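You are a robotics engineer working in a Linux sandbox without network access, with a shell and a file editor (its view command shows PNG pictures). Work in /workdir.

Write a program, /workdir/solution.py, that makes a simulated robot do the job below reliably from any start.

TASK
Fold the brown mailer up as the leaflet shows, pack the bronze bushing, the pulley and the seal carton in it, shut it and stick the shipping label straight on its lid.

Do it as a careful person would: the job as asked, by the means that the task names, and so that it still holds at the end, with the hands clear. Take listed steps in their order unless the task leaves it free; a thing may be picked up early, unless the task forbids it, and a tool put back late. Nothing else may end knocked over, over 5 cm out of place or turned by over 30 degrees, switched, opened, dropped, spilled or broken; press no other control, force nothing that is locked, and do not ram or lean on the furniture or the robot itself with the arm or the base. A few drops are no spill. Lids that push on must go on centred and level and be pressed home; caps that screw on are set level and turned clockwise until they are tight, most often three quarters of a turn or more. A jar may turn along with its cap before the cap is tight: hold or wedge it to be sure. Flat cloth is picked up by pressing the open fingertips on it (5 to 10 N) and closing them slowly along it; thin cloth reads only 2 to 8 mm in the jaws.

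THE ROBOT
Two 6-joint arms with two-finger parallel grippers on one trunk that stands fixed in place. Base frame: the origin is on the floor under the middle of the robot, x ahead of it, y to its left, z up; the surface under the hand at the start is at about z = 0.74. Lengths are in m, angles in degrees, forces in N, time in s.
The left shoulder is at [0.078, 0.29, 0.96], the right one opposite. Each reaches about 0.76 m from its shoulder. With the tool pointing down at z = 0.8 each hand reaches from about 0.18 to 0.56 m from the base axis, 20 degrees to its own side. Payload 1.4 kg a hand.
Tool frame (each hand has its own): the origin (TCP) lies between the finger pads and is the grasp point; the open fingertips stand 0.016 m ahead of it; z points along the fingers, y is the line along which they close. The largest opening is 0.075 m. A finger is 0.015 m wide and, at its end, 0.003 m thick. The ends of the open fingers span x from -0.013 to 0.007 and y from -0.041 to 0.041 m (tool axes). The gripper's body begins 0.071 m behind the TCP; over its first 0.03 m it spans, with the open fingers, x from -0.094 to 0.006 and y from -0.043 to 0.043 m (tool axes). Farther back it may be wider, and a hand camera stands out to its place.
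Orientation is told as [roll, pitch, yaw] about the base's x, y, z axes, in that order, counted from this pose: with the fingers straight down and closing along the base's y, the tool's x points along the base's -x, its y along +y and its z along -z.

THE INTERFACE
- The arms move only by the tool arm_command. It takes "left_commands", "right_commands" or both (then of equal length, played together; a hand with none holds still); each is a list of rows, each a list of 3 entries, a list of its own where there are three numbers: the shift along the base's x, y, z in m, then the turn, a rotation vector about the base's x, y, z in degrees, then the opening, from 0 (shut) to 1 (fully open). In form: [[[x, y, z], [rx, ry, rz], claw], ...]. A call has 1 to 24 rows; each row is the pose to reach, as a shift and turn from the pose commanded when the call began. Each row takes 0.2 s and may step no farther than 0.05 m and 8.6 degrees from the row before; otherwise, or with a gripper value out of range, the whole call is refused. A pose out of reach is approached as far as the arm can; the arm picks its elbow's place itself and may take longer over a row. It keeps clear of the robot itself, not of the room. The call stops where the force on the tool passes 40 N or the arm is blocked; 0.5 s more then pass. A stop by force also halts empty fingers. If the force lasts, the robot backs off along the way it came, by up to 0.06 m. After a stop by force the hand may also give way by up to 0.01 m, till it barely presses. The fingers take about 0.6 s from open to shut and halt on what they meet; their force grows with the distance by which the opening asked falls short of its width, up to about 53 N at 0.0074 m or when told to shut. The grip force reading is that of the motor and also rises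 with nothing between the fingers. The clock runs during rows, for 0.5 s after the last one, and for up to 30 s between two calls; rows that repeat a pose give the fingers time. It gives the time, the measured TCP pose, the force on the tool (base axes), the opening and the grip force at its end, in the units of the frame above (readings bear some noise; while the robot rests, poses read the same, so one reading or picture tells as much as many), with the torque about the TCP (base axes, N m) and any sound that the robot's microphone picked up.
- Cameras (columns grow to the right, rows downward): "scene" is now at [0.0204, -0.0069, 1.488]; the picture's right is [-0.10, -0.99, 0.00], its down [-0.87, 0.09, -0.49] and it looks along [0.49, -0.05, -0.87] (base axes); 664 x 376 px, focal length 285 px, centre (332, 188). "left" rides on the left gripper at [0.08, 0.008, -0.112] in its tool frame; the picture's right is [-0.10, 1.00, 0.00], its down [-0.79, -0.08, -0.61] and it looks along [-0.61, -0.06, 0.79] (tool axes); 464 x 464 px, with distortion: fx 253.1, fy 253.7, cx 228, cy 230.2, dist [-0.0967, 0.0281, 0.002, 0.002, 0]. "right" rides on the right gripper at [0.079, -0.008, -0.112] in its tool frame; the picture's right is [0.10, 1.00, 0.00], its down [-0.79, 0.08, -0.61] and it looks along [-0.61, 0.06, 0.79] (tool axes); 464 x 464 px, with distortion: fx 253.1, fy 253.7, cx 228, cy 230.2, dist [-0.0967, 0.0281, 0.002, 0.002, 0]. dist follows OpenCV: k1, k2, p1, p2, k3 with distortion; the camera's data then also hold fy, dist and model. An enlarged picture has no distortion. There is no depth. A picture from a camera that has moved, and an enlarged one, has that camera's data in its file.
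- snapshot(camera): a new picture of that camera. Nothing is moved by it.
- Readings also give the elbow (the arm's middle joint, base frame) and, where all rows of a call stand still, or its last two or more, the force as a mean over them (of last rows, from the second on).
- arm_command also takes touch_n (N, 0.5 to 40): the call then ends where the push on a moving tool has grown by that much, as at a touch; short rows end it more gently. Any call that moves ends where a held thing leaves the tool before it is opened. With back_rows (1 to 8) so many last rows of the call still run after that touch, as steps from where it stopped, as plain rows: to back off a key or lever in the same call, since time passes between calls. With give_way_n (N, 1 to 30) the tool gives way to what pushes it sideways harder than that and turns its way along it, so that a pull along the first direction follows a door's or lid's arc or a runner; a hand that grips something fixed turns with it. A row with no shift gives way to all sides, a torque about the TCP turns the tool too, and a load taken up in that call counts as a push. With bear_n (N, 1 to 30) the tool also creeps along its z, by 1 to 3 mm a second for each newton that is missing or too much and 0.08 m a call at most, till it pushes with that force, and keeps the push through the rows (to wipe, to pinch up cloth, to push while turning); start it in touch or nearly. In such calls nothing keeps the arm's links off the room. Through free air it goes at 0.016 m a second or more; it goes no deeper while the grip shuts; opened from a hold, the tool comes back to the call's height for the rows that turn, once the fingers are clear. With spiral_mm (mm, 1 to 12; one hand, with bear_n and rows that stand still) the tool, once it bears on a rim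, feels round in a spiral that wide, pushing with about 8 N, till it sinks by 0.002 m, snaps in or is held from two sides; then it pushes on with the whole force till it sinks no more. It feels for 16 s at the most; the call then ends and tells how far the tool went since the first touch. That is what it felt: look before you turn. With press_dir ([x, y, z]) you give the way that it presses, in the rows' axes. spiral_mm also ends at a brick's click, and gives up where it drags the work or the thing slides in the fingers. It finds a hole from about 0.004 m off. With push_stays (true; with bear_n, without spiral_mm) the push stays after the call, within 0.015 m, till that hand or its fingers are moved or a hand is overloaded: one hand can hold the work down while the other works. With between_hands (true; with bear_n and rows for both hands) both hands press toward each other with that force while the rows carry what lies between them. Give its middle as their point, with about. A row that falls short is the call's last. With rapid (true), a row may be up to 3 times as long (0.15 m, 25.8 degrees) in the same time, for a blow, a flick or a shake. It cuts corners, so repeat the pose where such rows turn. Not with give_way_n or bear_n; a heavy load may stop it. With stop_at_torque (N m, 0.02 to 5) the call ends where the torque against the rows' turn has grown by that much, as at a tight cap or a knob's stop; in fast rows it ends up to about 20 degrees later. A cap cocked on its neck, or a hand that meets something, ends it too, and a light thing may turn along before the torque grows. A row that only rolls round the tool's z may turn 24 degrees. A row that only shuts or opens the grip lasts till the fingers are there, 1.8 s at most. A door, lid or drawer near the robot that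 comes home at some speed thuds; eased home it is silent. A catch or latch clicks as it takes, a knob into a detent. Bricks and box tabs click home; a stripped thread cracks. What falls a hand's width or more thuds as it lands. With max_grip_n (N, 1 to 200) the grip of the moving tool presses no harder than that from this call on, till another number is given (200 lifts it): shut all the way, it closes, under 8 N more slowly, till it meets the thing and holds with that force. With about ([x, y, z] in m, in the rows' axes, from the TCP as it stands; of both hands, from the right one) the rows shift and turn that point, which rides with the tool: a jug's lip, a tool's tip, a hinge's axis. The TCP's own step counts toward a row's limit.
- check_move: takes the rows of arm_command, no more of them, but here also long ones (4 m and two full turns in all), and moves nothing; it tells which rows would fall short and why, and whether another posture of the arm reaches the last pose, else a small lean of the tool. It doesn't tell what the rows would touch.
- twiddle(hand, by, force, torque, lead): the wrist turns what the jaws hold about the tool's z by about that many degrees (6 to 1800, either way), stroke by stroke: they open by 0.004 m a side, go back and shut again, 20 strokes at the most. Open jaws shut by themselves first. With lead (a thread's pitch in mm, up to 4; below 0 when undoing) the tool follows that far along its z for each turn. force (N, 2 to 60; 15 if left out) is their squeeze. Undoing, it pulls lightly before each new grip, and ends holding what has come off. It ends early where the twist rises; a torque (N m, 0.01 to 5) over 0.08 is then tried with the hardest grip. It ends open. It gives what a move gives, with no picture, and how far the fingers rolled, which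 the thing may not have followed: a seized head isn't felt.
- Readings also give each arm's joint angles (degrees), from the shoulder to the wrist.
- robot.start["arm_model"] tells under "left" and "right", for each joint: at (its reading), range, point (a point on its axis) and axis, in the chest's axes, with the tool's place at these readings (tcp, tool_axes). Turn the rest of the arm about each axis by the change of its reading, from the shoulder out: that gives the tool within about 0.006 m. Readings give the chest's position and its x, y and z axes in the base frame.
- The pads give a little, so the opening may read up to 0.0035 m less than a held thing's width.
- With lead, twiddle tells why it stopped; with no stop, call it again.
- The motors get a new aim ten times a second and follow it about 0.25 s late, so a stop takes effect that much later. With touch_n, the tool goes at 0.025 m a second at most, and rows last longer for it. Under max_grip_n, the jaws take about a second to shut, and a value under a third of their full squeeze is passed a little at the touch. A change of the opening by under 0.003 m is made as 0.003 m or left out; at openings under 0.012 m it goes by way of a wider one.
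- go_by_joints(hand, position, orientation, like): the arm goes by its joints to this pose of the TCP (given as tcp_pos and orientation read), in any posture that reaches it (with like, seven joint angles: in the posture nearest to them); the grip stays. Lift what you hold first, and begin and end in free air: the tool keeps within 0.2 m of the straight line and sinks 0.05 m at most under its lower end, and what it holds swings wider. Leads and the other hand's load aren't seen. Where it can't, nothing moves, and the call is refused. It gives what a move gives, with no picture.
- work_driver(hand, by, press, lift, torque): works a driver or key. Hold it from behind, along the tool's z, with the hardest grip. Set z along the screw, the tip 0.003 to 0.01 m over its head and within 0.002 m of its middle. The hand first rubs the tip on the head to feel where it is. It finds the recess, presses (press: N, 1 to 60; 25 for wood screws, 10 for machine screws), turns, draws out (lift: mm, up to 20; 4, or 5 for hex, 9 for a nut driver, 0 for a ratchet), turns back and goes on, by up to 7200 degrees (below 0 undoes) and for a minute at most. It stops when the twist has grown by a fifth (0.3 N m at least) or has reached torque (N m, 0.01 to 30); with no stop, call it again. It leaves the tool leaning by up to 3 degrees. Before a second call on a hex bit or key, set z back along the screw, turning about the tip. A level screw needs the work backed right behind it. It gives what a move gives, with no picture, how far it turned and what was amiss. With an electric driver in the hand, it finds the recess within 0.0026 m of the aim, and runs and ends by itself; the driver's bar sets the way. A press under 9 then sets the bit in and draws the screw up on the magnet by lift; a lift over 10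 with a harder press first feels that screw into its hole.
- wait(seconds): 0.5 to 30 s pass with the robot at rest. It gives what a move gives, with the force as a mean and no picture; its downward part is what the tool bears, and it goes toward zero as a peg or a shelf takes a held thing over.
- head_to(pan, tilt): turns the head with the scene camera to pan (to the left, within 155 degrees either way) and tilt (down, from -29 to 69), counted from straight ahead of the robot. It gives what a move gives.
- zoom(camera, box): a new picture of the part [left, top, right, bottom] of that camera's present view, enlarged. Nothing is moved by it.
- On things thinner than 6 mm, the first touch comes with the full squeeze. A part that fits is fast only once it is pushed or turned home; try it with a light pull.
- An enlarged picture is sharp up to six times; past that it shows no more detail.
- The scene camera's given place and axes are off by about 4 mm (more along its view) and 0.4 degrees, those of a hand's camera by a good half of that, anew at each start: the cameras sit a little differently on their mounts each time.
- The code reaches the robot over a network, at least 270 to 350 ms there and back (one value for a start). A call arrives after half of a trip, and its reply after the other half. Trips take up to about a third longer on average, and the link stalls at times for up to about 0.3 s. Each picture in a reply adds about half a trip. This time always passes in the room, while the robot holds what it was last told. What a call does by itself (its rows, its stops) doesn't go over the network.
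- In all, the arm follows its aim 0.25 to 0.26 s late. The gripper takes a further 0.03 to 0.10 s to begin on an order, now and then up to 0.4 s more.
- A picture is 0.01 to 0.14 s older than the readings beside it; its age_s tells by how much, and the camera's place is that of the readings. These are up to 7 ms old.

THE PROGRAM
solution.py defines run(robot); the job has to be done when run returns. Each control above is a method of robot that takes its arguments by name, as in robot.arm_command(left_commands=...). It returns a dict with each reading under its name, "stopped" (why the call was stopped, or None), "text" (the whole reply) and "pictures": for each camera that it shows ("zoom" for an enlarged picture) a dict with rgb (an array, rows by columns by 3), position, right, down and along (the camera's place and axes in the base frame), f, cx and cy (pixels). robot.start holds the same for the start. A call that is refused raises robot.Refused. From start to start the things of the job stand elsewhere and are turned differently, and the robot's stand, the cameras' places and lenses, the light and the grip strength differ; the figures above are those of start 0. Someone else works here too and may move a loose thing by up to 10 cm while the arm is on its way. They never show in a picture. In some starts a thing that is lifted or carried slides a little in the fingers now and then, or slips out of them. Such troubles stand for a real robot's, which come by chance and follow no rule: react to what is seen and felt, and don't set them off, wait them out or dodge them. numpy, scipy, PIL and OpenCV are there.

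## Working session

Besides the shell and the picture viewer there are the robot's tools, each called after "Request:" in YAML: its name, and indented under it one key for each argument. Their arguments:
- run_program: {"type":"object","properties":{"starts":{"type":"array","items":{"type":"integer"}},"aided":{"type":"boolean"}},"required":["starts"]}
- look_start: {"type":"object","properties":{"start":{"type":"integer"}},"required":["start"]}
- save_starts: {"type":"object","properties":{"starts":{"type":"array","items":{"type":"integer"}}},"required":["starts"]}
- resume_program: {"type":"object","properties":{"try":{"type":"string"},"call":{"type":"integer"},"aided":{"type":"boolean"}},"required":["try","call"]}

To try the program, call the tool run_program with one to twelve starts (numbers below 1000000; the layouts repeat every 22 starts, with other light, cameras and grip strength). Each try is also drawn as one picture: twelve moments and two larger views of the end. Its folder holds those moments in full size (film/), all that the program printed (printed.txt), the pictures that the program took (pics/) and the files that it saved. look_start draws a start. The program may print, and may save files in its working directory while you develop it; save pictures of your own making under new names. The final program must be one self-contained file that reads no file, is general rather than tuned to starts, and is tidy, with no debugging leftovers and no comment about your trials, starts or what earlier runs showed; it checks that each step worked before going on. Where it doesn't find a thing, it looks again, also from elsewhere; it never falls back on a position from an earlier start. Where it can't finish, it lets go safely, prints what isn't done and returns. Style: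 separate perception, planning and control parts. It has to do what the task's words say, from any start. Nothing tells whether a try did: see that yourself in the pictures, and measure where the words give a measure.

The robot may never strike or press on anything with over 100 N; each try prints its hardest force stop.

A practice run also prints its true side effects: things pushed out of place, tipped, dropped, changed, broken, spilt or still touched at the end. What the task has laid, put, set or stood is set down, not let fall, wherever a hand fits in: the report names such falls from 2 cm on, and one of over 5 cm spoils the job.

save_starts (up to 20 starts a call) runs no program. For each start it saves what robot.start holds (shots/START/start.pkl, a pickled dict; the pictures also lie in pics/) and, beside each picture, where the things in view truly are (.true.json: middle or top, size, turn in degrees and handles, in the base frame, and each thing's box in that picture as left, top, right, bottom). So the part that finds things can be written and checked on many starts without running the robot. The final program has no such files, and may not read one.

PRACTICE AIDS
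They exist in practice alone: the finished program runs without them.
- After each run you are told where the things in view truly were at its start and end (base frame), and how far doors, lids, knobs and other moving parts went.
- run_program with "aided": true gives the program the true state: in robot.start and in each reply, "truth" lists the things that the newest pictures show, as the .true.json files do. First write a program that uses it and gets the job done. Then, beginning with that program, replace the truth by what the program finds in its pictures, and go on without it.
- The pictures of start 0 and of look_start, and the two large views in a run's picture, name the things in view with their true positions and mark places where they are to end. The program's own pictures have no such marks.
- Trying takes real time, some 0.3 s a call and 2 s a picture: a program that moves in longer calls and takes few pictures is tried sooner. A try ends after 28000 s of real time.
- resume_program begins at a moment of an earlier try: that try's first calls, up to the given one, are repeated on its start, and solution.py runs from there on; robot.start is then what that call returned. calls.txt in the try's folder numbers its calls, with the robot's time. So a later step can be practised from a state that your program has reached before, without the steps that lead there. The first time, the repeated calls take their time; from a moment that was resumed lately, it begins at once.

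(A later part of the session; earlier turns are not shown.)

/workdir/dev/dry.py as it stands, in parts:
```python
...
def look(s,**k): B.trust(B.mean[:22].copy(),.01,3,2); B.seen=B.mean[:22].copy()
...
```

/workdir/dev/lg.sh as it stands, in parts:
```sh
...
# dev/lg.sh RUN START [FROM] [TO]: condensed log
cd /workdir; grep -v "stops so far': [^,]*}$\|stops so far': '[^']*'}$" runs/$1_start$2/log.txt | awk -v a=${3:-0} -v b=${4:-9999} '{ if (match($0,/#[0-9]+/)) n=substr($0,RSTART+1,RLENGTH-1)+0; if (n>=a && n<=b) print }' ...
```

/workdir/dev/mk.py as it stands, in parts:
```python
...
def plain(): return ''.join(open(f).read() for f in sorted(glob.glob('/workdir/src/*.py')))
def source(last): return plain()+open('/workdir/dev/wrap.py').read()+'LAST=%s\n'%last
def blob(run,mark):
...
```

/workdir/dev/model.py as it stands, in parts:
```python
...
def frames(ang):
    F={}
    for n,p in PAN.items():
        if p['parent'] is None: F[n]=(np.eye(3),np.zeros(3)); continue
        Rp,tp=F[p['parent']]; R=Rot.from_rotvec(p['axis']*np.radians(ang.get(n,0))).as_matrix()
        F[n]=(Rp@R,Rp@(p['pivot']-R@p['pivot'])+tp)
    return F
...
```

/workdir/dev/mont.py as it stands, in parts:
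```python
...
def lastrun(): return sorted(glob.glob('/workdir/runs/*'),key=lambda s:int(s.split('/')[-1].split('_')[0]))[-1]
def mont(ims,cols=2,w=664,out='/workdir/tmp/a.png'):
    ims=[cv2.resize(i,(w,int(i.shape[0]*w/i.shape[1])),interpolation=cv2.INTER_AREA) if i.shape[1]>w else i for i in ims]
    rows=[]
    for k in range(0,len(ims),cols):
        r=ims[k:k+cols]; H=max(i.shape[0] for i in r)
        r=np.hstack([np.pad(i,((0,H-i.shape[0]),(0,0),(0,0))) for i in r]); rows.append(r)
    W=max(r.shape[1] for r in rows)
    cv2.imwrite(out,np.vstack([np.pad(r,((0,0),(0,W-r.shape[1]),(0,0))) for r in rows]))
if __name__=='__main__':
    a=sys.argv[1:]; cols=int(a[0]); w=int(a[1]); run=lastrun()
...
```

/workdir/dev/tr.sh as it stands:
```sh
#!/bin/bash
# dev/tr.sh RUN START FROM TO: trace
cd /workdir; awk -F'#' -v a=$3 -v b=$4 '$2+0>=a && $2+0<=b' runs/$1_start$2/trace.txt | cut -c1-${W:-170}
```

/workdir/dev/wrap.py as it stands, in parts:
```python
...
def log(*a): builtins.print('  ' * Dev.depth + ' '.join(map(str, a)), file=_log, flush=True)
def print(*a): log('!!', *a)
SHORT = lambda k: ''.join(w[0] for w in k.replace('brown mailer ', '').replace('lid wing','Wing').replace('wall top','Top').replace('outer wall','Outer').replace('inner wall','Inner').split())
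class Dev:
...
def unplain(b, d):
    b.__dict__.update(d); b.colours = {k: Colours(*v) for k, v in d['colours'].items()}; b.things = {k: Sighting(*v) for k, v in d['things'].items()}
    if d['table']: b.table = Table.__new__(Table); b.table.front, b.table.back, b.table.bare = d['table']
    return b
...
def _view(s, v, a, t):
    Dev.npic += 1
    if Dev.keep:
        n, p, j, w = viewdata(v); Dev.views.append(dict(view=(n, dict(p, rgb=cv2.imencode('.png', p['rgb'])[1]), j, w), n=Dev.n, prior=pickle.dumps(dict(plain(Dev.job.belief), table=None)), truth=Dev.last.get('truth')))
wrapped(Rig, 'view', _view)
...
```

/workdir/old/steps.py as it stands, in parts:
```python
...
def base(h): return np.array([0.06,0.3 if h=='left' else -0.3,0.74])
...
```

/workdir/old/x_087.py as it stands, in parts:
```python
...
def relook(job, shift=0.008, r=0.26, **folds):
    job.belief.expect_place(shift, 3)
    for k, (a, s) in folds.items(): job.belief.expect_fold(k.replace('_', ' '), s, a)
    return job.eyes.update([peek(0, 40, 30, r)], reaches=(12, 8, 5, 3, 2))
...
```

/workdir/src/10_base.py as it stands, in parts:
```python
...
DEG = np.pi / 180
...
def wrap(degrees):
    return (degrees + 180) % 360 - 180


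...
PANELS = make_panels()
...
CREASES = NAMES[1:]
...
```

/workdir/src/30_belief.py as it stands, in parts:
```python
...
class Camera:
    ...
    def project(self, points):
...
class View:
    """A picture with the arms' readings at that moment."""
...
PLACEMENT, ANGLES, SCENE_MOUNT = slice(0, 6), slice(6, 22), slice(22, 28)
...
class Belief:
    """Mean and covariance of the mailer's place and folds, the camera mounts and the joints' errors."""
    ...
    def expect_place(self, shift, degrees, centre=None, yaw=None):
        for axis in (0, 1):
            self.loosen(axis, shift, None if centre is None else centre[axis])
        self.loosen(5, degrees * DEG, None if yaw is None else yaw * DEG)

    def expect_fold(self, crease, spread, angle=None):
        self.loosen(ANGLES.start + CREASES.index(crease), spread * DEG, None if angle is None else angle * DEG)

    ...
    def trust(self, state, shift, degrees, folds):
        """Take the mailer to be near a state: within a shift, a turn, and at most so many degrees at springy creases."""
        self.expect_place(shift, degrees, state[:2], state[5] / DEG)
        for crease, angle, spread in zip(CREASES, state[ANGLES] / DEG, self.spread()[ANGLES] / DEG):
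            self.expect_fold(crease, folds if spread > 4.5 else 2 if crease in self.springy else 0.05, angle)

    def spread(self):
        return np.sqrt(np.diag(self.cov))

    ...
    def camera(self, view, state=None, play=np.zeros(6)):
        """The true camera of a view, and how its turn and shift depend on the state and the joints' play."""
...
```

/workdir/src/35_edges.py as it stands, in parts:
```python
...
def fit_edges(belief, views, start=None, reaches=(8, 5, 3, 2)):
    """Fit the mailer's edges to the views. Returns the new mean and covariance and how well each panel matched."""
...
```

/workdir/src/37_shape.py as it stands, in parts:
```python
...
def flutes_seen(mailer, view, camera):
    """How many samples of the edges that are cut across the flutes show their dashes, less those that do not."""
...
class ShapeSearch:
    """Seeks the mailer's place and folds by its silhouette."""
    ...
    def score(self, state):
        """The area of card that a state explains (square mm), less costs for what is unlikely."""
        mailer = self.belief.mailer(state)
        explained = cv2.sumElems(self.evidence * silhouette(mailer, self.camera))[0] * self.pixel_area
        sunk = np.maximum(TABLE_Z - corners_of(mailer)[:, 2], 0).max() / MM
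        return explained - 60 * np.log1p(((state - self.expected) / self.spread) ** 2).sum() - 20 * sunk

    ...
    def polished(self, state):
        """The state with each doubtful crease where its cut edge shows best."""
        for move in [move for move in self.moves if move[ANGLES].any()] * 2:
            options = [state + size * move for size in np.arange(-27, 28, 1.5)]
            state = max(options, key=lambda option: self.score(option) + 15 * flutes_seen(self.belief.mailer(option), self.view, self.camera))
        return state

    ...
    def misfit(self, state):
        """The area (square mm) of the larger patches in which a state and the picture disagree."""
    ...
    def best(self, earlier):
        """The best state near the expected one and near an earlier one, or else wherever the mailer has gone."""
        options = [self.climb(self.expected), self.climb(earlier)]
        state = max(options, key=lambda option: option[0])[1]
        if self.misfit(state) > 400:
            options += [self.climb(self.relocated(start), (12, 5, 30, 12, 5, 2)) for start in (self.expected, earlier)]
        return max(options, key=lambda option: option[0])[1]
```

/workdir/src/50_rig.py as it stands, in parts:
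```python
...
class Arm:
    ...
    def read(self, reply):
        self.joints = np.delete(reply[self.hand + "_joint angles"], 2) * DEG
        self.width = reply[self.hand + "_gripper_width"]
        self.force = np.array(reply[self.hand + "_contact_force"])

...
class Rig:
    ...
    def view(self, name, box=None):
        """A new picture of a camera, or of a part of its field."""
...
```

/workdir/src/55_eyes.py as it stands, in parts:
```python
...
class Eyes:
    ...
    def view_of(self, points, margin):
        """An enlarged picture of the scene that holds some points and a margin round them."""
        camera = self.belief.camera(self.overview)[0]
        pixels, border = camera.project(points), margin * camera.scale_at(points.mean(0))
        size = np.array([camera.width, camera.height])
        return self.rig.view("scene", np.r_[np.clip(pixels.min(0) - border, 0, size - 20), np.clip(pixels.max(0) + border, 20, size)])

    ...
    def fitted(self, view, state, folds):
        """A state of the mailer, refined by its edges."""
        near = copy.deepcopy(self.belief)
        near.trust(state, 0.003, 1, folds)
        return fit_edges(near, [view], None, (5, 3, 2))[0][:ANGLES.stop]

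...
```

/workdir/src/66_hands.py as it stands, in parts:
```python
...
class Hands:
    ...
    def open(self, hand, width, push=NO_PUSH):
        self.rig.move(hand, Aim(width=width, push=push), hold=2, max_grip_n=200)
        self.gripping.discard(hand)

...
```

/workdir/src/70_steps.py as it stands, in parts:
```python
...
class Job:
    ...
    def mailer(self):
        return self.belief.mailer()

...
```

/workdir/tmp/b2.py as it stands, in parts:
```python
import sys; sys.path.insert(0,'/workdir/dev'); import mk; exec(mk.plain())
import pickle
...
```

```bash
cd /workdir && cat src/37_shape.py && cat > dev/relook.py <<'E'
"python3 dev/relook.py RUN_startN PIC... : draws prior (blue), truth (green), new fit (red) on saved views"
import sys; sys.path.insert(0,'/workdir/dev'); import mk,os; os.chdir('/workdir/tmp'); exec(mk.source(0))
from mont import mont
def load(run):
    return pickle.load(open('/workdir/runs/%s/views.pkl'%run,'rb'))
def getview(d):
    n,p,j,w=d['view']; return View(n,dict(p,rgb=cv2.imdecode(p['rgb'],1)),j,w), unplain(Belief(),pickle.loads(d['prior']))
def draw(im,cam,m,col):
    for name in m.frames:
        o=PANELS[name].outline if hasattr(PANELS[name],'outline') else None
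        R,t=m.frames[name]; pts=np.c_[o[:,:2],np.zeros(len(o))]@R.T+t
        cv2.polylines(im,[np.round(cam.project(pts)*8).astype(np.int32)],True,col,1,cv2.LINE_AA,3)
def true_angles(d,base):
    a=base.copy()
    for t in d['truth'] or []:
        k=t['name'].replace('brown mailer ','')
        if k in CREASES: a[6+CREASES.index(k)]=t['now']*DEG
    return a
if __name__=='__main__':
    V=load(sys.argv[1]); ims=[]
    for k in map(int,sys.argv[2:]):
        d=V[k]; view,b=getview(d); cam=b.camera(view)[0]; E=Eyes(None,b); s=ShapeSearch(b,view)
        st=E.fitted(view,s.best(b.seen),4); st=E.fitted(view,s.polished(st),1.5); tr=true_angles(d,st)
        builtins.print(k,'misfit %.0f true %.0f'%(s.misfit(st),s.misfit(tr)),{SHORT(c):(round(b.mean[6+i]/DEG),round(st[6+i]/DEG),round(tr[6+i]/DEG)) for i,c in enumerate(CREASES) if c in b.springy})
        im=view.picture['rgb'][...,::-1].copy(); draw(im,cam,b.mailer(tr),(0,255,0)); draw(im,cam,b.mailer(st),(0,0,255)); ims.append(im)
    mont(ims,2,664)
E
grep -n "class Panel" -A12 src/10_base.py | head -30; python3 dev/relook.py 088_start10 44 45 53
```

```text
def card_evidence(view, colours):
    """A picture that is 1 on card, lit or shaded, -1 on the table and 0 on all else."""
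    gap = max(colours.yellow - colours.table_yellow, 0.06)
    yellow = np.clip((view.yellow - colours.yellow + gap / 2) / (gap / 4), -1, 1)
    bright = np.clip((view.light - colours.light + 0.25) / 0.1, 0, 1)
    warm = cv2.erode((view.warmth > colours.warmth - 0.24).astype(np.uint8), np.ones((3, 3)))
    return (warm * np.minimum(yellow + bright, 1)).astype(np.float32)


CORNER_PANEL = np.concatenate([[number] * len(panel.outline) for number, panel in enumerate(PANELS.values())])
CORNER_POINT = np.vstack([np.c_[panel.outline, np.full(len(panel.outline), CARD / 2)] for panel in PANELS.values()])
CORNER_SPLITS = np.flatnonzero(np.diff(CORNER_PANEL)) + 1


def corners_of(mailer):
    return np.einsum("nij,nj->ni", mailer.rotations[CORNER_PANEL], CORNER_POINT) + mailer.shifts[CORNER_PANEL]


def silhouette(mailer, camera):
    mask = np.zeros((camera.height, camera.width), np.uint8)
    polygons = np.split(np.round(16 * camera.project(corners_of(mailer))).astype(np.int32), CORNER_SPLITS)
    for polygon in polygons:
        cv2.fillPoly(mask, [polygon], 1, shift=4)
    cv2.polylines(mask, polygons, True, 1, max(1, round(0.7 * CARD * camera.scale_at(mailer.origin))), shift=4)
    return mask


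ACROSS_FLUTES = np.abs(EDGE_NORMAL[:, 1]) > 0.7


def flutes_seen(mailer, view, camera):
    """How many samples of the edges that are cut across the flutes show their dashes, less those that do not."""
    panels = EDGE_PANEL[ACROSS_FLUTES]
    rotations = mailer.rotations[panels]
    points = np.einsum("nij,nj->ni", rotations, EDGE_POINT[ACROSS_FLUTES]) + mailer.shifts[panels]
    outward = np.einsum("nij,nj->ni", rotations, EDGE_NORMAL[ACROSS_FLUTES])
    to_eye = camera.position - points
    seen = (outward * to_eye).sum(1) > 0.4 * np.linalg.norm(to_eye, axis=1)
    seen[seen] = mailer.first_hit(camera.position, points[seen], panels[seen])[1] > 0.997
    along = np.cross(outward, rotations[:, :, 2])[seen, None] * np.linspace(-3.2 * MM, 3.2 * MM, 5)[:, None]
    pixels = camera.project(points[seen, None] + along)
    on_card = (read(view.warmth, pixels).mean(1) > 0.1) & camera.shows(pixels).all(1)
    return np.clip(read(view.light, pixels).std(1) / 0.06 - 0.6, -0.6, 1) @ on_card


def shape_moves():
    """The changes of the state that a search tries: of the place, of one crease, of a crease against the next."""
    basis = np.eye(ANGLES.stop)
    folds = dict(zip(CREASES, basis[ANGLES] * DEG))
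    moves = [basis[0] * 0.7 * MM, basis[1] * 0.7 * MM, basis[5] * 0.25 * DEG] + list(folds.values())
    return moves + [folds[panel.parent] - folds[name] for name, panel in PANELS.items()
                    if panel.parent in folds and panel.axis @ PANELS[panel.parent].axis > 0.5]


SHAPE_MOVES = shape_moves()


class ShapeSearch:
    """Seeks the mailer's place and folds by its silhouette."""

    def __init__(self, belief, view):
        self.belief, self.view, self.camera = belief, view, belief.camera(view)[0]
        self.evidence = card_evidence(view, belief.colours[view.name])
        self.pixel_area = (self.camera.scale_at(belief.mean[:3]) * MM) ** -2
        self.expected, self.spread = belief.mean[:ANGLES.stop], belief.spread()[:ANGLES.stop]
        self.moves = [move for move in SHAPE_MOVES if (self.spread[ANGLES][move[ANGLES] != 0] > 4.5 * DEG).all()]

    def score(self, state):
        """The area of card that a state explains (square mm), less costs for what is unlikely."""
        mailer = self.belief.mailer(state)
        explained = cv2.sumElems(self.evidence * silhouette(mailer, self.camera))[0] * self.pixel_area
        sunk = np.maximum(TABLE_Z - corners_of(mailer)[:, 2], 0).max() / MM
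        return explained - 60 * np.log1p(((state - self.expected) / self.spread) ** 2).sum() - 20 * sunk

    def climb(self, state, sizes=(30, 12, 5, 2)):
        best = self.score(state)
        for size in sizes:
            for _ in range(3):
                before = best
                for move in self.moves:
                    for step in (size * move, -size * move):
                        while (score := self.score(state + step)) > best:
                            state, best = state + step, score
                if best < before + 20:
                    break
        return best, state

    def polished(self, state):
        """The state with each doubtful crease where its cut edge shows best."""
        for move in [move for move in self.moves if move[ANGLES].any()] * 2:
            options = [state + size * move for size in np.arange(-27, 28, 1.5)]
            state = max(options, key=lambda option: self.score(option) + 15 * flutes_seen(self.belief.mailer(option), self.view, self.camera))
        return state

    def relocated(self, state, reach=0.14):
        """The same shape at the place and yaw where it fits best."""
        options, pad = [], int(reach * self.camera.scale_at(state[:3]))
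        evidence = np.pad(self.evidence, pad)
        for swing in range(-40, 41, 8):
            turned = state.copy()
            turned[5] += swing * DEG
            scores = cv2.matchTemplate(evidence, silhouette(self.belief.mailer(turned), self.camera).astype(np.float32), cv2.TM_CCORR)
            shift = np.array(cv2.minMaxLoc(scores)[3]) - pad
            turned[:3] = self.camera.back_project(self.camera.project(state[:3]) + shift, TABLE_Z)
            options.append((self.score(turned), turned))
        return max(options, key=lambda option: option[0])[1]

    def misfit(self, state):
        """The area (square mm) of the larger patches in which a state and the picture disagree."""
        mask = silhouette(self.belief.mailer(state), self.camera)
        card = cv2.GaussianBlur(self.evidence, (0, 0), 1.5)
        count, pieces = cv2.connectedComponents((card > 0.4).astype(np.uint8))
        shares = np.bincount(pieces[mask > 0], minlength=count) / np.maximum(np.bincount(pieces.ravel()), 1)
        wrong = np.where(mask > 0, card < -0.4, (pieces > 0) & (shares[pieces] > 0.2))
        side = int(5 / np.sqrt(self.pixel_area)) + 1
        return cv2.morphologyEx(wrong.astype(np.uint8), cv2.MORPH_OPEN, np.ones((side, side))).sum() * self.pixel_area

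    def best(self, earlier):
        """The best state near the expected one and near an earlier one, or else wherever the mailer has gone."""
        options = [self.climb(self.expected), self.climb(earlier)]
        state = max(options, key=lambda option: option[0])[1]
        if self.misfit(state) > 400:
            options += [self.climb(self.relocated(start), (12, 5, 30, 12, 5, 2)) for start in (self.expected, earlier)]
        return max(options, key=lambda option: option[0])[1]
80:class Panel:
81-    def __init__(self, parent, pivot, axis, outline, mirror=(1, 1), slots=()):
82-        scale = np.array(mirror) * MM
83-        self.parent = parent
84-        self.pivot = np.r_[pivot * scale, CARD / 2]
85-        self.axis = np.array([axis[0] * mirror[1], axis[1] * mirror[0], 0.0])
86-        self.outline = np.array(outline) * scale
87-        self.slots = [np.array(slot) * scale for slot in slots]
88-        hull = cv2.convexHull((self.outline / MM).astype(np.float32))[:, 0] * MM
89-        self.hull_normals = outward_normals(hull)
90-        self.hull_offsets = (self.hull_normals * hull).sum(1)
91-
92-    def depth_inside(self, points):
44 misfit 0 true 0 {'fw': (25, 25, 25), 'bw': (88, 102, 102), 'l': (-30, -40, -40), 'tf': (20, 28, 28), 'lbe': (-44, -40, -42), 'rbe': (-44, -45, -45)}
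45 misfit 186 true 136 {'fw': (25, 25, 26), 'bw': (102, 98, 89), 'l': (-40, -41, -22), 'tf': (28, 28, 21), 'lbe': (-40, -39, -42), 'rbe': (-45, -45, -45)}
53 misfit 29 true 29 {'fw': (88, 96, 96), 'bw': (88, 89, 89), 'l': (-32, -27, -27), 'tf': (25, 21, 21), 'lfe': (-44, -34, -34), 'lbe': (-38, -35, -35), 'rfe': (-44, -38, -39), 'rbe': (-45, -45, -45)}
```

View /workdir/tmp/a.png

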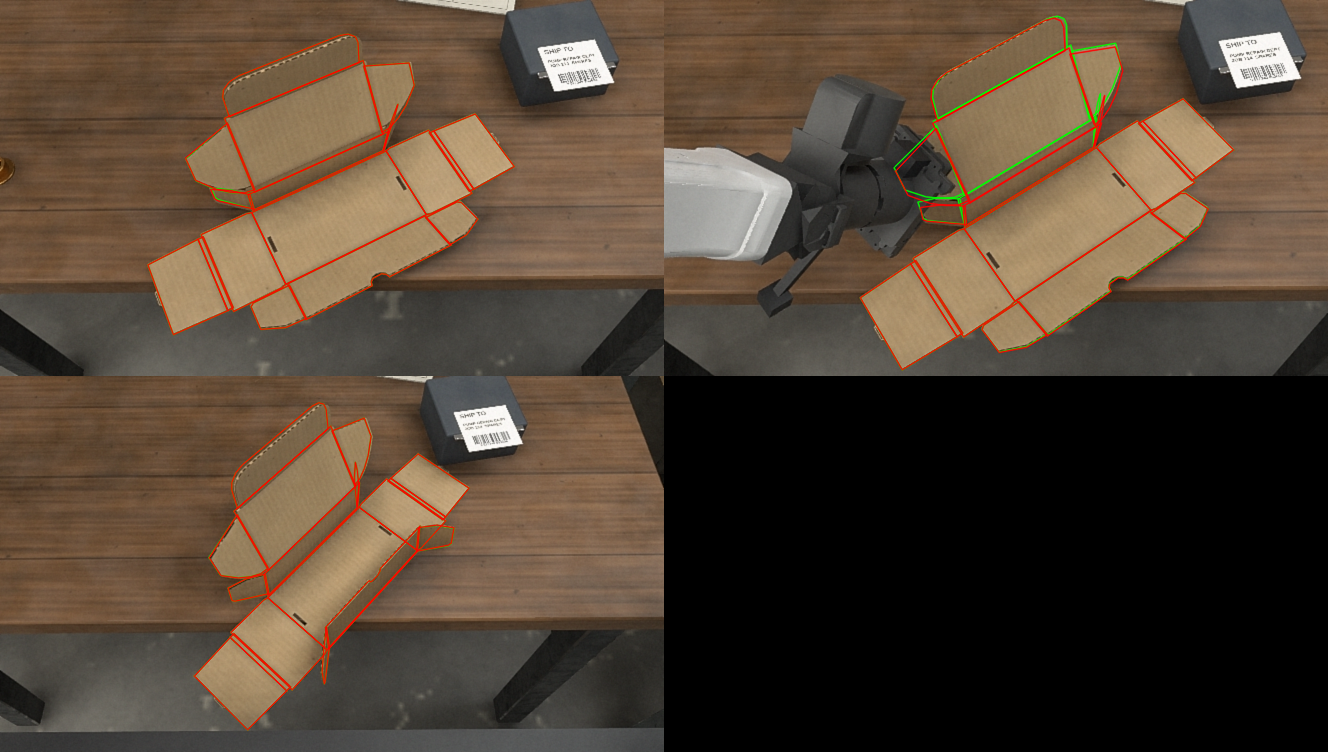

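```bash
cd /workdir && sed -n 1,135p src/35_edges.py
```

```text
JOINT_PLAY = np.array([0.12, 0.12, 0.15, 0.2, 0.2, 0.25]) * DEG


def hidden_by_balls(eye, points, balls, margin):
    """Which points have one of the balls in front of them."""
    balls = balls[np.linalg.norm(balls[:, :3] - eye, axis=1) > balls[:, 3] + 0.035]
    rays = points - eye
    lengths = np.linalg.norm(rays, axis=1)[:, None]
    centres = balls[:, :3] - eye
    along = (rays / lengths) @ centres.T
    across = (centres ** 2).sum(1) - along ** 2
    return ((across < (balls[:, 3] + margin) ** 2) & (along > 0) & (along < lengths + balls[:, 3])).any(1)


class Outline:
    """The cut edges of the mailer that a camera should see."""

    def __init__(self, mailer, camera, balls=None):
        rotations = mailer.rotations[EDGE_PANEL]
        points = np.einsum("nij,nj->ni", rotations, EDGE_POINT) + mailer.shifts[EDGE_PANEL]
        outward = np.einsum("nij,nj->ni", rotations, EDGE_NORMAL)
        faces = rotations[:, :, 2]
        to_eye = camera.position - points
        distances = np.linalg.norm(to_eye, axis=1)
        facing = (faces * to_eye).sum(1) / distances
        points = points + faces * np.sign(facing)[:, None] * CARD / 2
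        pixels = camera.project(points)
        keep = camera.shows(pixels, 5) & (np.abs(facing) > 0.12) & ((points - camera.position) @ camera.axes[:, 2] > 0.03)
        keep[keep] = mailer.first_hit(camera.position, (points - outward * MM)[keep], EDGE_PANEL[keep])[1] > 1 - 2 * MM / distances[keep]
        if balls is not None:
            keep[keep] = ~hidden_by_balls(camera.position, points[keep], balls, 2 * MM)
        self.panels, self.points, self.pixels = EDGE_PANEL[keep], points[keep], pixels[keep]
        outward, faces = outward[keep], faces[keep]
        self.outward = outward
        tangents = camera.project(self.points + np.cross(outward, faces) * MM) - self.pixels
        normals = tangents[:, ::-1] * [1, -1] / np.linalg.norm(tangents, axis=1)[:, None]
        inward = camera.project(self.points - outward * MM) - self.pixels
        self.normals = -normals * np.sign((inward * normals).sum(1))[:, None]
        self.scale = camera.picture["f"] / distances[keep]  # pixels per metre
        self.gradients = np.stack(
            [((camera.project(self.points + step) - self.pixels) * self.normals).sum(1) / MM for step in np.eye(3) * MM], 1
        )

    def slopes(self, mailer, camera, camera_slopes, play_slopes):
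        """How far each edge moves outward in the picture with the state and with the joints' play."""
        by_twist = -np.c_[np.cross(self.points - camera.position, self.gradients), self.gradients]
        slopes = by_twist @ camera_slopes
        slopes[:, :3] += self.gradients
        slopes[:, 3:6] += np.cross(self.points - mailer.origin, self.gradients) @ mailer.axes
        for column, name in enumerate(CREASES):
            rotation, shift = mailer.frames[name]
            pivot, axis = rotation @ PANELS[name].pivot + shift, rotation @ PANELS[name].axis
            swing = np.cross(self.points - pivot, self.gradients) @ axis
            slopes[:, ANGLES.start + column] = swing * MOVED_BY[self.panels, column]
        return slopes, by_twist @ play_slopes


def find_edges(view, outline, reach, colours, candidates=3):
    """Offsets (pixels, outward) and strengths of the likeliest card edges near each predicted one."""
    half = 3
    spacing = np.maximum(0.5, reach * outline.scale / 14)[:, None]
    steps = np.arange(-14 - half, 15 + half)
    pixels = outline.pixels[:, None] + (steps * spacing)[..., None] * outline.normals[:, None]
    sideways = (outline.normals[:, ::-1] * [1, -1] * (1.2 * MM * outline.scale)[:, None])[:, None]
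    light, warmth = (
        sum(read(image, pixels + k * sideways) for k in (-1, 0, 1)) / 3 for image in (view.light + 2 * view.yellow, view.warmth)
    )
    count = len(steps) - 2 * half
    inside = sum(light[:, k:k + count] for k in range(half)) / half
    outside = sum(light[:, half + 1 + k:half + 1 + k + count] for k in range(half)) / half
    strength = inside - outside
    warm = warmth > colours.warmth - 0.22
    strength *= warm[:, :count] & warm[:, -count:]
    peaks = (strength[:, 1:-1] >= strength[:, :-2]) & (strength[:, 1:-1] > strength[:, 2:]) & (strength[:, 1:-1] > 0.08)
    ranked = np.argsort(-np.where(peaks, strength[:, 1:-1], 0), axis=1)[:, :candidates]
    before, at, after = (np.take_along_axis(strength, ranked + k, 1) for k in range(3))
    offsets = (ranked + 1 - 14 + 0.5 * (before - after) / np.minimum(before - 2 * at + after, -1e-6)) * spacing
    found = np.take_along_axis(peaks, ranked, 1)
    return np.where(found, offsets, 1e3), np.where(found, at, 0)


def fit_edges(belief, views, start=None, reaches=(8, 5, 3, 2)):
    """Fit the mailer's edges to the views. Returns the new mean and covariance and how well each panel matched."""
    size = STATE_SIZE + 6 * len(views)
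    prior = np.r_[belief.mean, np.zeros(size - STATE_SIZE)]
    information = np.diag(np.r_[np.zeros(STATE_SIZE), np.tile(JOINT_PLAY ** -2, len(views))])
    information[:STATE_SIZE, :STATE_SIZE] = np.linalg.inv(belief.cov)
    state = prior.copy()
    if start is not None:
        state[:len(start)] = start
    for reach in reaches:
        mailer, blocks = belief.mailer(state), []
        for number, view in enumerate(views):
            play = slice(STATE_SIZE + 6 * number, STATE_SIZE + 6 * number + 6)
            camera, camera_slopes, play_slopes = belief.camera(view, state, state[play])
            outline = Outline(mailer, camera, belief.robot_balls(view, state))
            slopes = np.zeros((len(outline.points), size))
            slopes[:, :STATE_SIZE], slopes[:, play] = outline.slopes(mailer, camera, camera_slopes, play_slopes)
            offsets, strengths = find_edges(view, outline, reach * MM, belief.colours[view.name])
            noise = np.hypot(0.4, 0.3 * MM * outline.scale)
            blocks.append((slopes, offsets, strengths, noise, reach * MM * outline.scale, outline.panels))
        slopes, offsets, strengths, noise, window, panels = (np.concatenate(part) for part in zip(*blocks))
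        step, rows = np.zeros(size), np.arange(len(noise))
        for share in (0.6, 0.45, 0.3, 0.22, 0.16, 0.12):
            width = np.maximum(1.5 * noise, share * window)[:, None]
            misses = offsets - (slopes @ step)[:, None]
            support = np.minimum(strengths / 0.25, 1) / (1 + (misses / width) ** 2) ** 2
            best = support.argmax(1)
            weights = 0.25 * support[rows, best] / np.maximum(noise, 0.5 * width[:, 0]) ** 2
            total = information + (slopes.T * weights) @ slopes
            step = np.linalg.solve(total, information @ (prior - state) + slopes.T @ (weights * offsets[rows, best]))
        state += step
    matched = np.abs(misses[rows, best]) < 2.5 * noise
    matches = {name: (int(matched[panels == n].sum()), int((panels == n).sum())) for n, name in enumerate(NAMES)}
    return state[:STATE_SIZE], np.linalg.inv(total)[:STATE_SIZE, :STATE_SIZE], matches


def match_share(matches, names=NAMES):
    matched, seen = np.sum([matches[name] for name in names], axis=0)
    return matched / max(seen, 1)


def card_contrast(view):
    """A picture that is 1 on what looks like flat card, -1 on the table and 0 on what has no warm colour."""
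    warm = view.warmth > np.percentile(view.warmth, 85) - 0.33
    warm = cv2.erode(warm.astype(np.uint8), np.ones((3, 3))) > 0
    levels = np.clip(np.exp(view.light[warm]), 0, 255).astype(np.uint8)
    threshold = np.log(cv2.threshold(levels, 0, 255, cv2.THRESH_OTSU)[0] + 1)
    contrast = np.where(warm, np.clip((view.light - threshold) / 0.15, -1, 1), 0).astype(np.float32)
    card = [np.median(image[contrast > 0.9]) for image in (view.light, view.warmth, view.yellow)]
    return contrast, Colours(*card, np.median(view.yellow[contrast < -0.9]))


def flat_rim():
```

```bash
cd /workdir && python3 - <<'E'
p='dev/wrap.py'; s=open(p).read()
s=s.replace("truth=Dev.last.get('truth')))","truth=Dev.last.get('truth'), now=dict(Dev.now)))")
open(p,'w').write(s)
E
cat > dev/looks.py <<'E'
"python3 dev/looks.py RUNGLOB [python] : replays every look offline, lists fold errors"
import sys,glob; sys.path.insert(0,'/workdir/dev'); import mk,os; os.chdir('/workdir/tmp'); exec(mk.source(0))
from multiprocessing import Pool
LONG={SHORT('brown mailer '+c):c for c in CREASES}
def cases(run):
    V=pickle.load(open(run+'/views.pkl','rb')); T=[]; now={}
    for l in open(run+'/trace.txt'):
        m=re.match(r'#(\d+)',l)
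        if m: now={**now,**{LONG[k]:float(v) for k,v in re.findall(r' (\w+)=(-?\d+)',l) if k in LONG}}; T.append((int(m[1]),now))
    for l in open(run+'/log.txt'):
        m=re.search(r'#(\d+) look p(\d+)',l)
        if m and 'tilt' not in l:
            k=int(m[2])
            while V[k-1]['n']==V[k]['n']-1 and ('p%d '%(k-1)) not in open(run+'/log.txt').read(): k-=1
            d=V[k]; d['now']=d.get('now') or [t for n,t in [(0,{})]+T if n<=d['n']][-1]
            if pickle.loads(d['prior'])['springy']: yield run.split('/')[-1],k,d
def one(c):
    run,k,d=c; n,p,j,w=d['view']; view=View(n,dict(p,rgb=cv2.imdecode(p['rgb'],1)),j,w); b=unplain(Belief(),pickle.loads(d['prior']))
    Dev.now=d['now']; PRE(b); E=Eyes(None,b); E.view_of=lambda *a:view; t=time.time()
    try: LOOK(E,polish=b.mailer().angles['lid']<60)
    except Failure as e: return '%s p%d %s'%(run,k,e),99,0
    M=b.mailer(); e={SHORT('brown mailer '+c):round(M.angles[c]-d['now'].get(c,0)) for c in CREASES if abs(M.angles[c]-d['now'].get(c,0))>4.5}
    return '%s p%d %s'%(run,k,e) if e else '',sum(map(abs,e.values())),time.time()-t
LOOK=Eyes.look.__closure__[[c for c in Eyes.look.__code__.co_freevars].index('f')].cell_contents; PRE=lambda b:None
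if len(sys.argv)>2: exec(sys.argv[2])
C=[c for r in sorted(glob.glob('/workdir/runs/'+sys.argv[1])) for c in cases(r)]
with Pool(2) as P: R=P.map(one,C)
for r in R:
    if r[0]: builtins.print(r[0])
builtins.print(len(R),'looks, bad',sum(r[1]>0 for r in R),'sum',sum(r[1] for r in R),'time %.1f'%np.mean([r[2] for r in R]))
E
export OMP_NUM_THREADS=1 OPENBLAS_NUM_THREADS=1; python3 dev/looks.py '088_start[58]' | cut -c1-150
```

```text
088_start5 p42 {'bw': 7, 'l': -17, 'tf': 11, 'lbe': -5, 'rbe': -39}
088_start5 p45 {'bw': 6, 'l': -15, 'tf': 10, 'lbe': -5}
088_start5 p47 {'bw': 5, 'l': -12, 'tf': 9}
088_start5 p50 {'l': -7, 'tf': 5}
088_start5 p71 {'lbe': 19}
088_start5 p74 {'lbe': 20}
088_start5 p76 {'lbe': 20}
088_start5 p78 {'lbe': 20}
088_start5 p80 {'lbe': 19, 'rfe': -12, 'rbe': -7}
088_start5 p83 {'lbe': 18, 'rfe': 7, 'rbe': 5, 'rT': -47, 'rI': -66}
088_start5 p85 {'lbe': 17, 'rfe': 7, 'rbe': 5, 'rT': -47, 'rI': -66}
088_start5 p88 {'lbe': 17, 'rfe': 7, 'rbe': 5, 'rT': -62, 'rI': -58}
088_start5 p91 {'lbe': 17, 'rfe': 7, 'rbe': 5, 'rT': -62, 'rI': -57}
088_start8 p53 {'tf': -6}
088_start8 p79 {'lfe': 21}
088_start8 p81 {'lfe': 21}
088_start8 p83 {'lfe': 21}
088_start8 p85 {'lfe': 22}
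088_start8 p88 {'lfe': 22, 'rfe': 6, 'rbe': 5, 'rT': -63, 'rI': -59}
088_start8 p90 {'lfe': 20, 'rfe': 6, 'rbe': 5, 'rT': -62, 'rI': -59}
088_start8 p93 {'lfe': 20, 'rfe': 6, 'rbe': 5, 'rT': -72, 'rI': -51}
088_start8 p96 {'lfe': 20, 'rfe': 6, 'rbe': 5, 'rT': -73, 'rI': -51}
41 looks, bad 22 sum 1559 time 0.6
```

```bash
cd /workdir && cat > tmp/v1.py <<'E'
def refine(self,view,state,folds,reaches=(5,3,2)):
    near = copy.deepcopy(self.belief); near.trust(state, 0.003, 1, folds)
    mean,_,matches=fit_edges(near,[view],None,reaches); a,n=np.sum(list(matches.values()),0)
    return mean[:22],2*a-n
def LOOK(self,polish=True):
    belief=self.belief; belief.expect_place(0.01,3)
    for c,s in zip(CREASES,belief.spread()[ANGLES]/DEG):
        if c in belief.springy and s<5: belief.expect_fold(c,5)
    view=self.view_of(); search=ShapeSearch(belief,view)
    best=search.best(belief.seen); placed=[np.r_[best[:6],s[6:]] for s in (belief.mean[:22],belief.seen)]
    opts=[refine(self,view,best,4)]+[refine(self,view,s,6,(10,7,5,3,2)) for s in placed[:1]]
    if polish: opts+=[refine(self,view,search.polished(s),1.5) for s,_ in opts]
    state=max(opts,key=lambda o:search.score(o[0])+WE*o[1]+15*flutes_seen(belief.mailer(o[0]),view,search.camera))[0]
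    belief.trust(state,.01,3,2)
E
export OMP_NUM_THREADS=1 OPENBLAS_NUM_THREADS=1; python3 dev/looks.py '088_start[58]' "WE=10;exec(open('v1.py').read())" | cut -c1-150; python3 dev/looks.py '088_start10' "WE=10;exec(open('v1.py').read())" | cut -c1-150
```

```text
088_start5 p42 {'rbe': -36}
088_start5 p80 {'rfe': -13, 'rbe': -7}
088_start5 p83 {'rfe': 6, 'rbe': 7, 'rT': -57, 'rI': -66}
088_start5 p85 {'rfe': 7, 'rbe': 5, 'rT': -47, 'rI': -66}
088_start5 p88 {'rfe': 7, 'rbe': 5, 'rT': -62, 'rI': -57}
088_start5 p91 {'rfe': 7, 'rbe': 5, 'rT': -62, 'rI': -57}
088_start8 p53 {'tf': -6}
088_start8 p70 {'tf': -5}
088_start8 p88 {'lfe': 22, 'rfe': 6, 'rT': -62, 'rI': -59}
088_start8 p90 {'lfe': 20, 'rfe': 6, 'rbe': 5, 'rT': -62, 'rI': -59}
088_start8 p93 {'lfe': 20, 'rfe': 6, 'rbe': 5, 'rT': -68, 'rI': -51}
088_start8 p96 {'lfe': 20, 'rfe': 6, 'rbe': 5, 'rT': -69, 'rI': -51}
41 looks, bad 12 sum 1192 time 3.4
088_start10 p56 {'fw': 5, 'bw': -24, 'l': -7, 'tf': 7}
8 looks, bad 1 sum 43 time 2.2
```

```bash
cd /workdir && grep -a "heard\|'stopped'" runs/088_start[58]/log.txt | cut -c1-250 | sed 's/(the readings.*one//' | head -20; dev/tr.sh 088 5 436 448;  dev/tr.sh 088 8 166 175
```

```text
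runs/088_start5/log.txt:  #395 EXTRA {'stopped': 'stopped in row 2 (right hand): the force on the tool passed its limit at 40 N ', 'right hand out of reach, approached 
runs/088_start5/log.txt:  #443 EXTRA {'stopped': 'stopped in row 6 (right hand): the force on the tool passed its limit at 58 N ', 'stops so far': '2, the hardest at 58
runs/088_start5/log.txt:  #487 EXTRA {'heard': 'click', 'stops so far': '2, the hardest at 58 N'}
runs/088_start5/log.txt:  #490 EXTRA {'stopped': 'stopped in row 8 (right hand): the force on the tool passed its limit at 48 N ', 'stops so far': '3, the hardest at 58
runs/088_start5/log.txt:  #527 EXTRA {'stopped': 'stopped in row 10 (right hand): the force on the tool passed its limit at 40 N ', 'stops so far': '4, the hardest at 5
runs/088_start8/log.txt:  #173 EXTRA {'stopped': 'stopped in row 3 (left hand): the arm was blocked (hand on something outside); the commanded pose is now the measured one', 'stops so far': 1}
runs/088_start8/log.txt:  #419 EXTRA {'stopped': 'stopped in row 2 (right hand): the force on the tool passed its limit at 40 N ', 'right hand out of reach, approached 
runs/088_start8/log.txt:  #476 EXTRA {'stopped': 'stopped in row 8 (right hand): the force on the tool passed its limit at 46 N ', 'heard': 'click', 'stops so far': '3,
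#436 r [87 -20 57] lag[10 -7 7] F[-1 1 3] w36  rfe=98 rT=89
#437 r [81 -18 46] lag[7 -4 -2] F[4 -1 3] w39  rI=40 rT=91
#438 r [79 -17 25] lag[6 -5 -7] F[2 -1 3] w33  rbe=92 rfe=93 rI=58
#439 r [84 -17 22] lag[3 -5 -14] F[-4 2 4] w22  rI=78 rT=86
#440 r [86 -18 21] lag[1 -4 -13] F[-3 1 4] w15  rI=100 rT=72
#441 r [86 -16 30] lag[0 -2 -2] F[-3 0 -2] w19  rbe=90 rfe=90 rI=89 rO=89 rT=78
#442 r [88 -16 30] lag[-2 -2 -2] F[-0 -0 0] w13  rI=104 rT=70
#443 r [91 -17 5] lag[0 0 0] F[-0 0 2] w9  rT=75
#444 r [96 -19 6] lag[-5 1 -1] F[-1 0 1] w24  
#445 r [98 -32 74] lag[-4 -1 5] F[-0 1 -2] w24 (357,169,-103) rI=101 rT=78
#446 l [-70 -19 77] lag[-2 -1 -1] F[0 1 -1] w0 (356,169,-103) 
#447 r [681 50 219] lag[-2 1 2] F[2 2 1] w0  
#166 l [-5 244 6] lag[5 -1 1] F[-5 -5 1] w72  
#167 l [6 246 8] lag[-6 -3 -1] F[-3 -6 0] w72  
#168 l [4 247 7] lag[-4 -4 -0] F[1 2 3] w72  
#169 l [4 247 7] lag[-4 -4 -0] F[3 5 2] w72  
#170 l [3 248 7] lag[-3 -5 -6] F[-0 -1 27] w71  
#171 l [4 249 8] lag[-4 -6 -7] F[1 2 28] w52 (397,54,-62) 
#172 l [3 236 28] lag[-3 -3 -5] F[-1 -0 25] w52  tf=54
#173 l [-0 238 36] lag[0 0 0] F[-3 -1 3] w75 (393,54,-61) tf=23
#174 l [0 238 37] lag[-1 -1 -1] F[-3 -2 3] w75 (394,54,-62) 
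#175 l [-34 194 67] lag[3 2 14] F[1 3 -3] w75 (390,54,-61) 
```

```bash
cd /workdir && grep -n "def roll" -A42 old/x_087.py | cut -c1-260 | tail -46; dev/tr.sh 088 5 480 490
```

```text
212-    end=M.folded(chain(side,90,90,90)); ok=P.costs(h,np.tile(M.at(sx*90,y,24),(len(A),1)),A,0.016,[end],others)[0]
213-    T[-1]=T[-1]._replace(attitudes=A[ok<ok.min()+2])
214-    c,aims=P.stroke(h,T,others); log('roll',c,ok.min()); return c,aims
215:def roll(job, side, F=20, y=-22, grip=25):
216-    rig=job.rig; P=job.planner; M=job.mailer; h=side; o=other(h); sx=-1 if side=='left' else 1
217-    c,aims=roll_plan(job,side,h,idle(job,o),y); tell(job,aims[2::3]+aims[-1:]); A=aims[-1].axes
218-    def jaws(xi,z,xo,fx=0,fz=0): return Aim(M.at(sx*(xi+xo)/2,y,z),A,(xo-xi)*MM,M.way(sx*fx,0,fz))
219-    x0,_,z0=M.axes.T@(aims[-1].tip-M.origin)/MM*[sx,1,1]
220-    over=[jaws(x0,z0,x0+w,-1.5,-2) for w in (12,24,36)]
221-    press=[jaws(x,z,112,-1.5,fz) for x,z,fz in ((78,76,-4),(78,69,-5),(77,62,-5))]
222-    down=[jaws(x,z,xo,fx,fz) for x,z,xo,fx,fz in ((72,54,110,0,-3),(68,44,108,0,-2),(68,30,104,0,-1),(68,18,101,0,0),(68,9,100,0,0))]
223-    c,hold=P.hold(o,[M.at(-sx*x,v,2.8) for x in (50,) for v in (-15,15)],F,[M],P.swept(h,aims+over+press+down)); log('hold',c); tell(job,[hold]); job.hold_down(o,hold,F)
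224-    job.travel(h,aims[0]); rig.move(h,aims[1]); rig.approach(h,aims[2]); show(h); mark('entry')
225-    rig.move(h,aims[3],step=8*MM,hold=1); ang(); show(h)
226-    for part in (aims[4:5],aims[5:7],aims[7:10],aims[10:]): rig.move(h,*part,step=12*MM,hold=1); ang(); show(h)
227-    if 'DRY' not in globals() and now(side+' outer wall')<60: raise Failure('slipped')
228-    rig.move(h,*over,hold=1); ang('open'); show(h); mark('open')
229-    off=NO_PUSH
230-    for a in press: off=lead(job,h,[a],off,step=4*MM); show(h)
231-    def go(tag,*a,**k): rig.move(h,*a,may_slip=3,**k); ang(tag); show(h)
232-    for part in (down[:1],down[1:2],down[2:]): go('down',*part,step=6*MM,hold=1)
233-    mark('down'); go('in',jaws(76,8,98),step=4*MM,hold=1)
234-    go('shut',Aim(width=0.0),hold=7,max_grip_n=grip); mark('shut'); clicks=rig.clicks
235-    for g in (12,15,10):
236-        c=rig.arms[h].pose()[0]; c[2]=TABLE_Z+0.006
237-        go('open',Aim(width=0.02),Aim(c+0.022*UP),step=6*MM,hold=1,max_grip_n=200)
238-        go('grip',Aim(width=0.0),hold=7,max_grip_n=g); go('slide',Aim(c,push=-(2*g+2)*UP),Aim(),step=4*MM,hold=1)
239-        if rig.clicks>clicks: break
240-    go('opened',Aim(width=0.03),hold=1,max_grip_n=200); go('out',jaws(74,95,104)); true_folds(job); job.let_go(o)
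241-def resync(job,h):
242-    if 'DRY' in globals(): return
243-    a=job.rig.arms[h]; r=job.rig.take(job.rig.robot.wait(seconds=0.5)); q=a.joints.copy()
244-    job.rig.take(job.rig.robot.go_by_joints(hand=h,position=list(r[h+'_tcp_pos']),orientation=list(r[h+'_orientation']),like=list(r[h+'_joint angles']))); log('resync',(a.joints-q)/DEG); a.row=Row(q,q,a.row.width,NO_PUSH,np.zeros(6))
245-def wing_touches(M, side, r=42, Y=156):
246-    sx=-1 if side=='left' else 1; name=side+' lid wing'; a0=M.angles[name]; l0=M.angles['lid']; T=[]
247-    for a in (a0-40,a0-20): T.append(touch_on(M,name,(sx*(82+r),Y),{name:a})._replace(mailers=[M]))
248-    for a,l in [(a,np.interp(a-a0,[0,17,50,85,135],[l0,-20,-12,-12,-26])) for a in np.linspace(a0,135,9)]+[(150,-34),(163,-42),(172,-50),(172,-54)]:
249-        t=touch_on(M,name,(sx*(82+r),Y),{name:a,'lid':l},(0.5*max(a,0)+8)/r*(a>a0))
250-        T.append(t._replace(mailers=[M.folded({name:a+np.interp(a,[0,70],[25,0]),'lid':l})]))
251-    return name, coming(T[0])+T
252-def fold_wing(job, side, F=15, keep=False):
253-    rig=job.rig; P=job.planner; M=job.mailer; h=side; o=other(h); sx=1 if side=='left' else -1
254-    name,T=wing_touches(M,side)
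255-    if not rig.arms[o].row.push.any():
256-        c,aims=P.stroke(h,T,idle(job,o))
257-        c,hold=plan_wall_grip(job,o,[M],P.swept(h,aims)); tell(job,[hold]); grip_wall(job,o,hold)
#480 r [92 -25 76] lag[8 3 7] F[-4 3 -1] w36  
#481 r [91 -26 65] lag[4 4 11] F[4 -4 0] w33  
#482 r [93 -23 65] lag[4 3 12] F[3 -2 -0] w33  
#483 r [96 -24 59] lag[3 6 14] F[-0 -1 1] w36  
#484 r [96 -28 32] lag[-8 6 12] F[4 -2 1] w39  
#485 r [89 -24 14] lag[-4 2 4] F[2 -1 1] w33  
#486 r [88 -22 8] lag[-1 0 -0] F[-2 3 -1] w22  
#487 r [91 -22 8] lag[-4 -0 -0] F[-1 1 0] w9  bw=87 rT=80
#488 r [95 -24 24] lag[-4 2 4] F[-4 3 -2] w20  
#489 r [92 -24 24] lag[-1 2 4] F[-4 4 -1] w9  
#490 r [91 -24 5] lag[0 0 0] F[1 -1 3] w9  rI=90 rT=90
```

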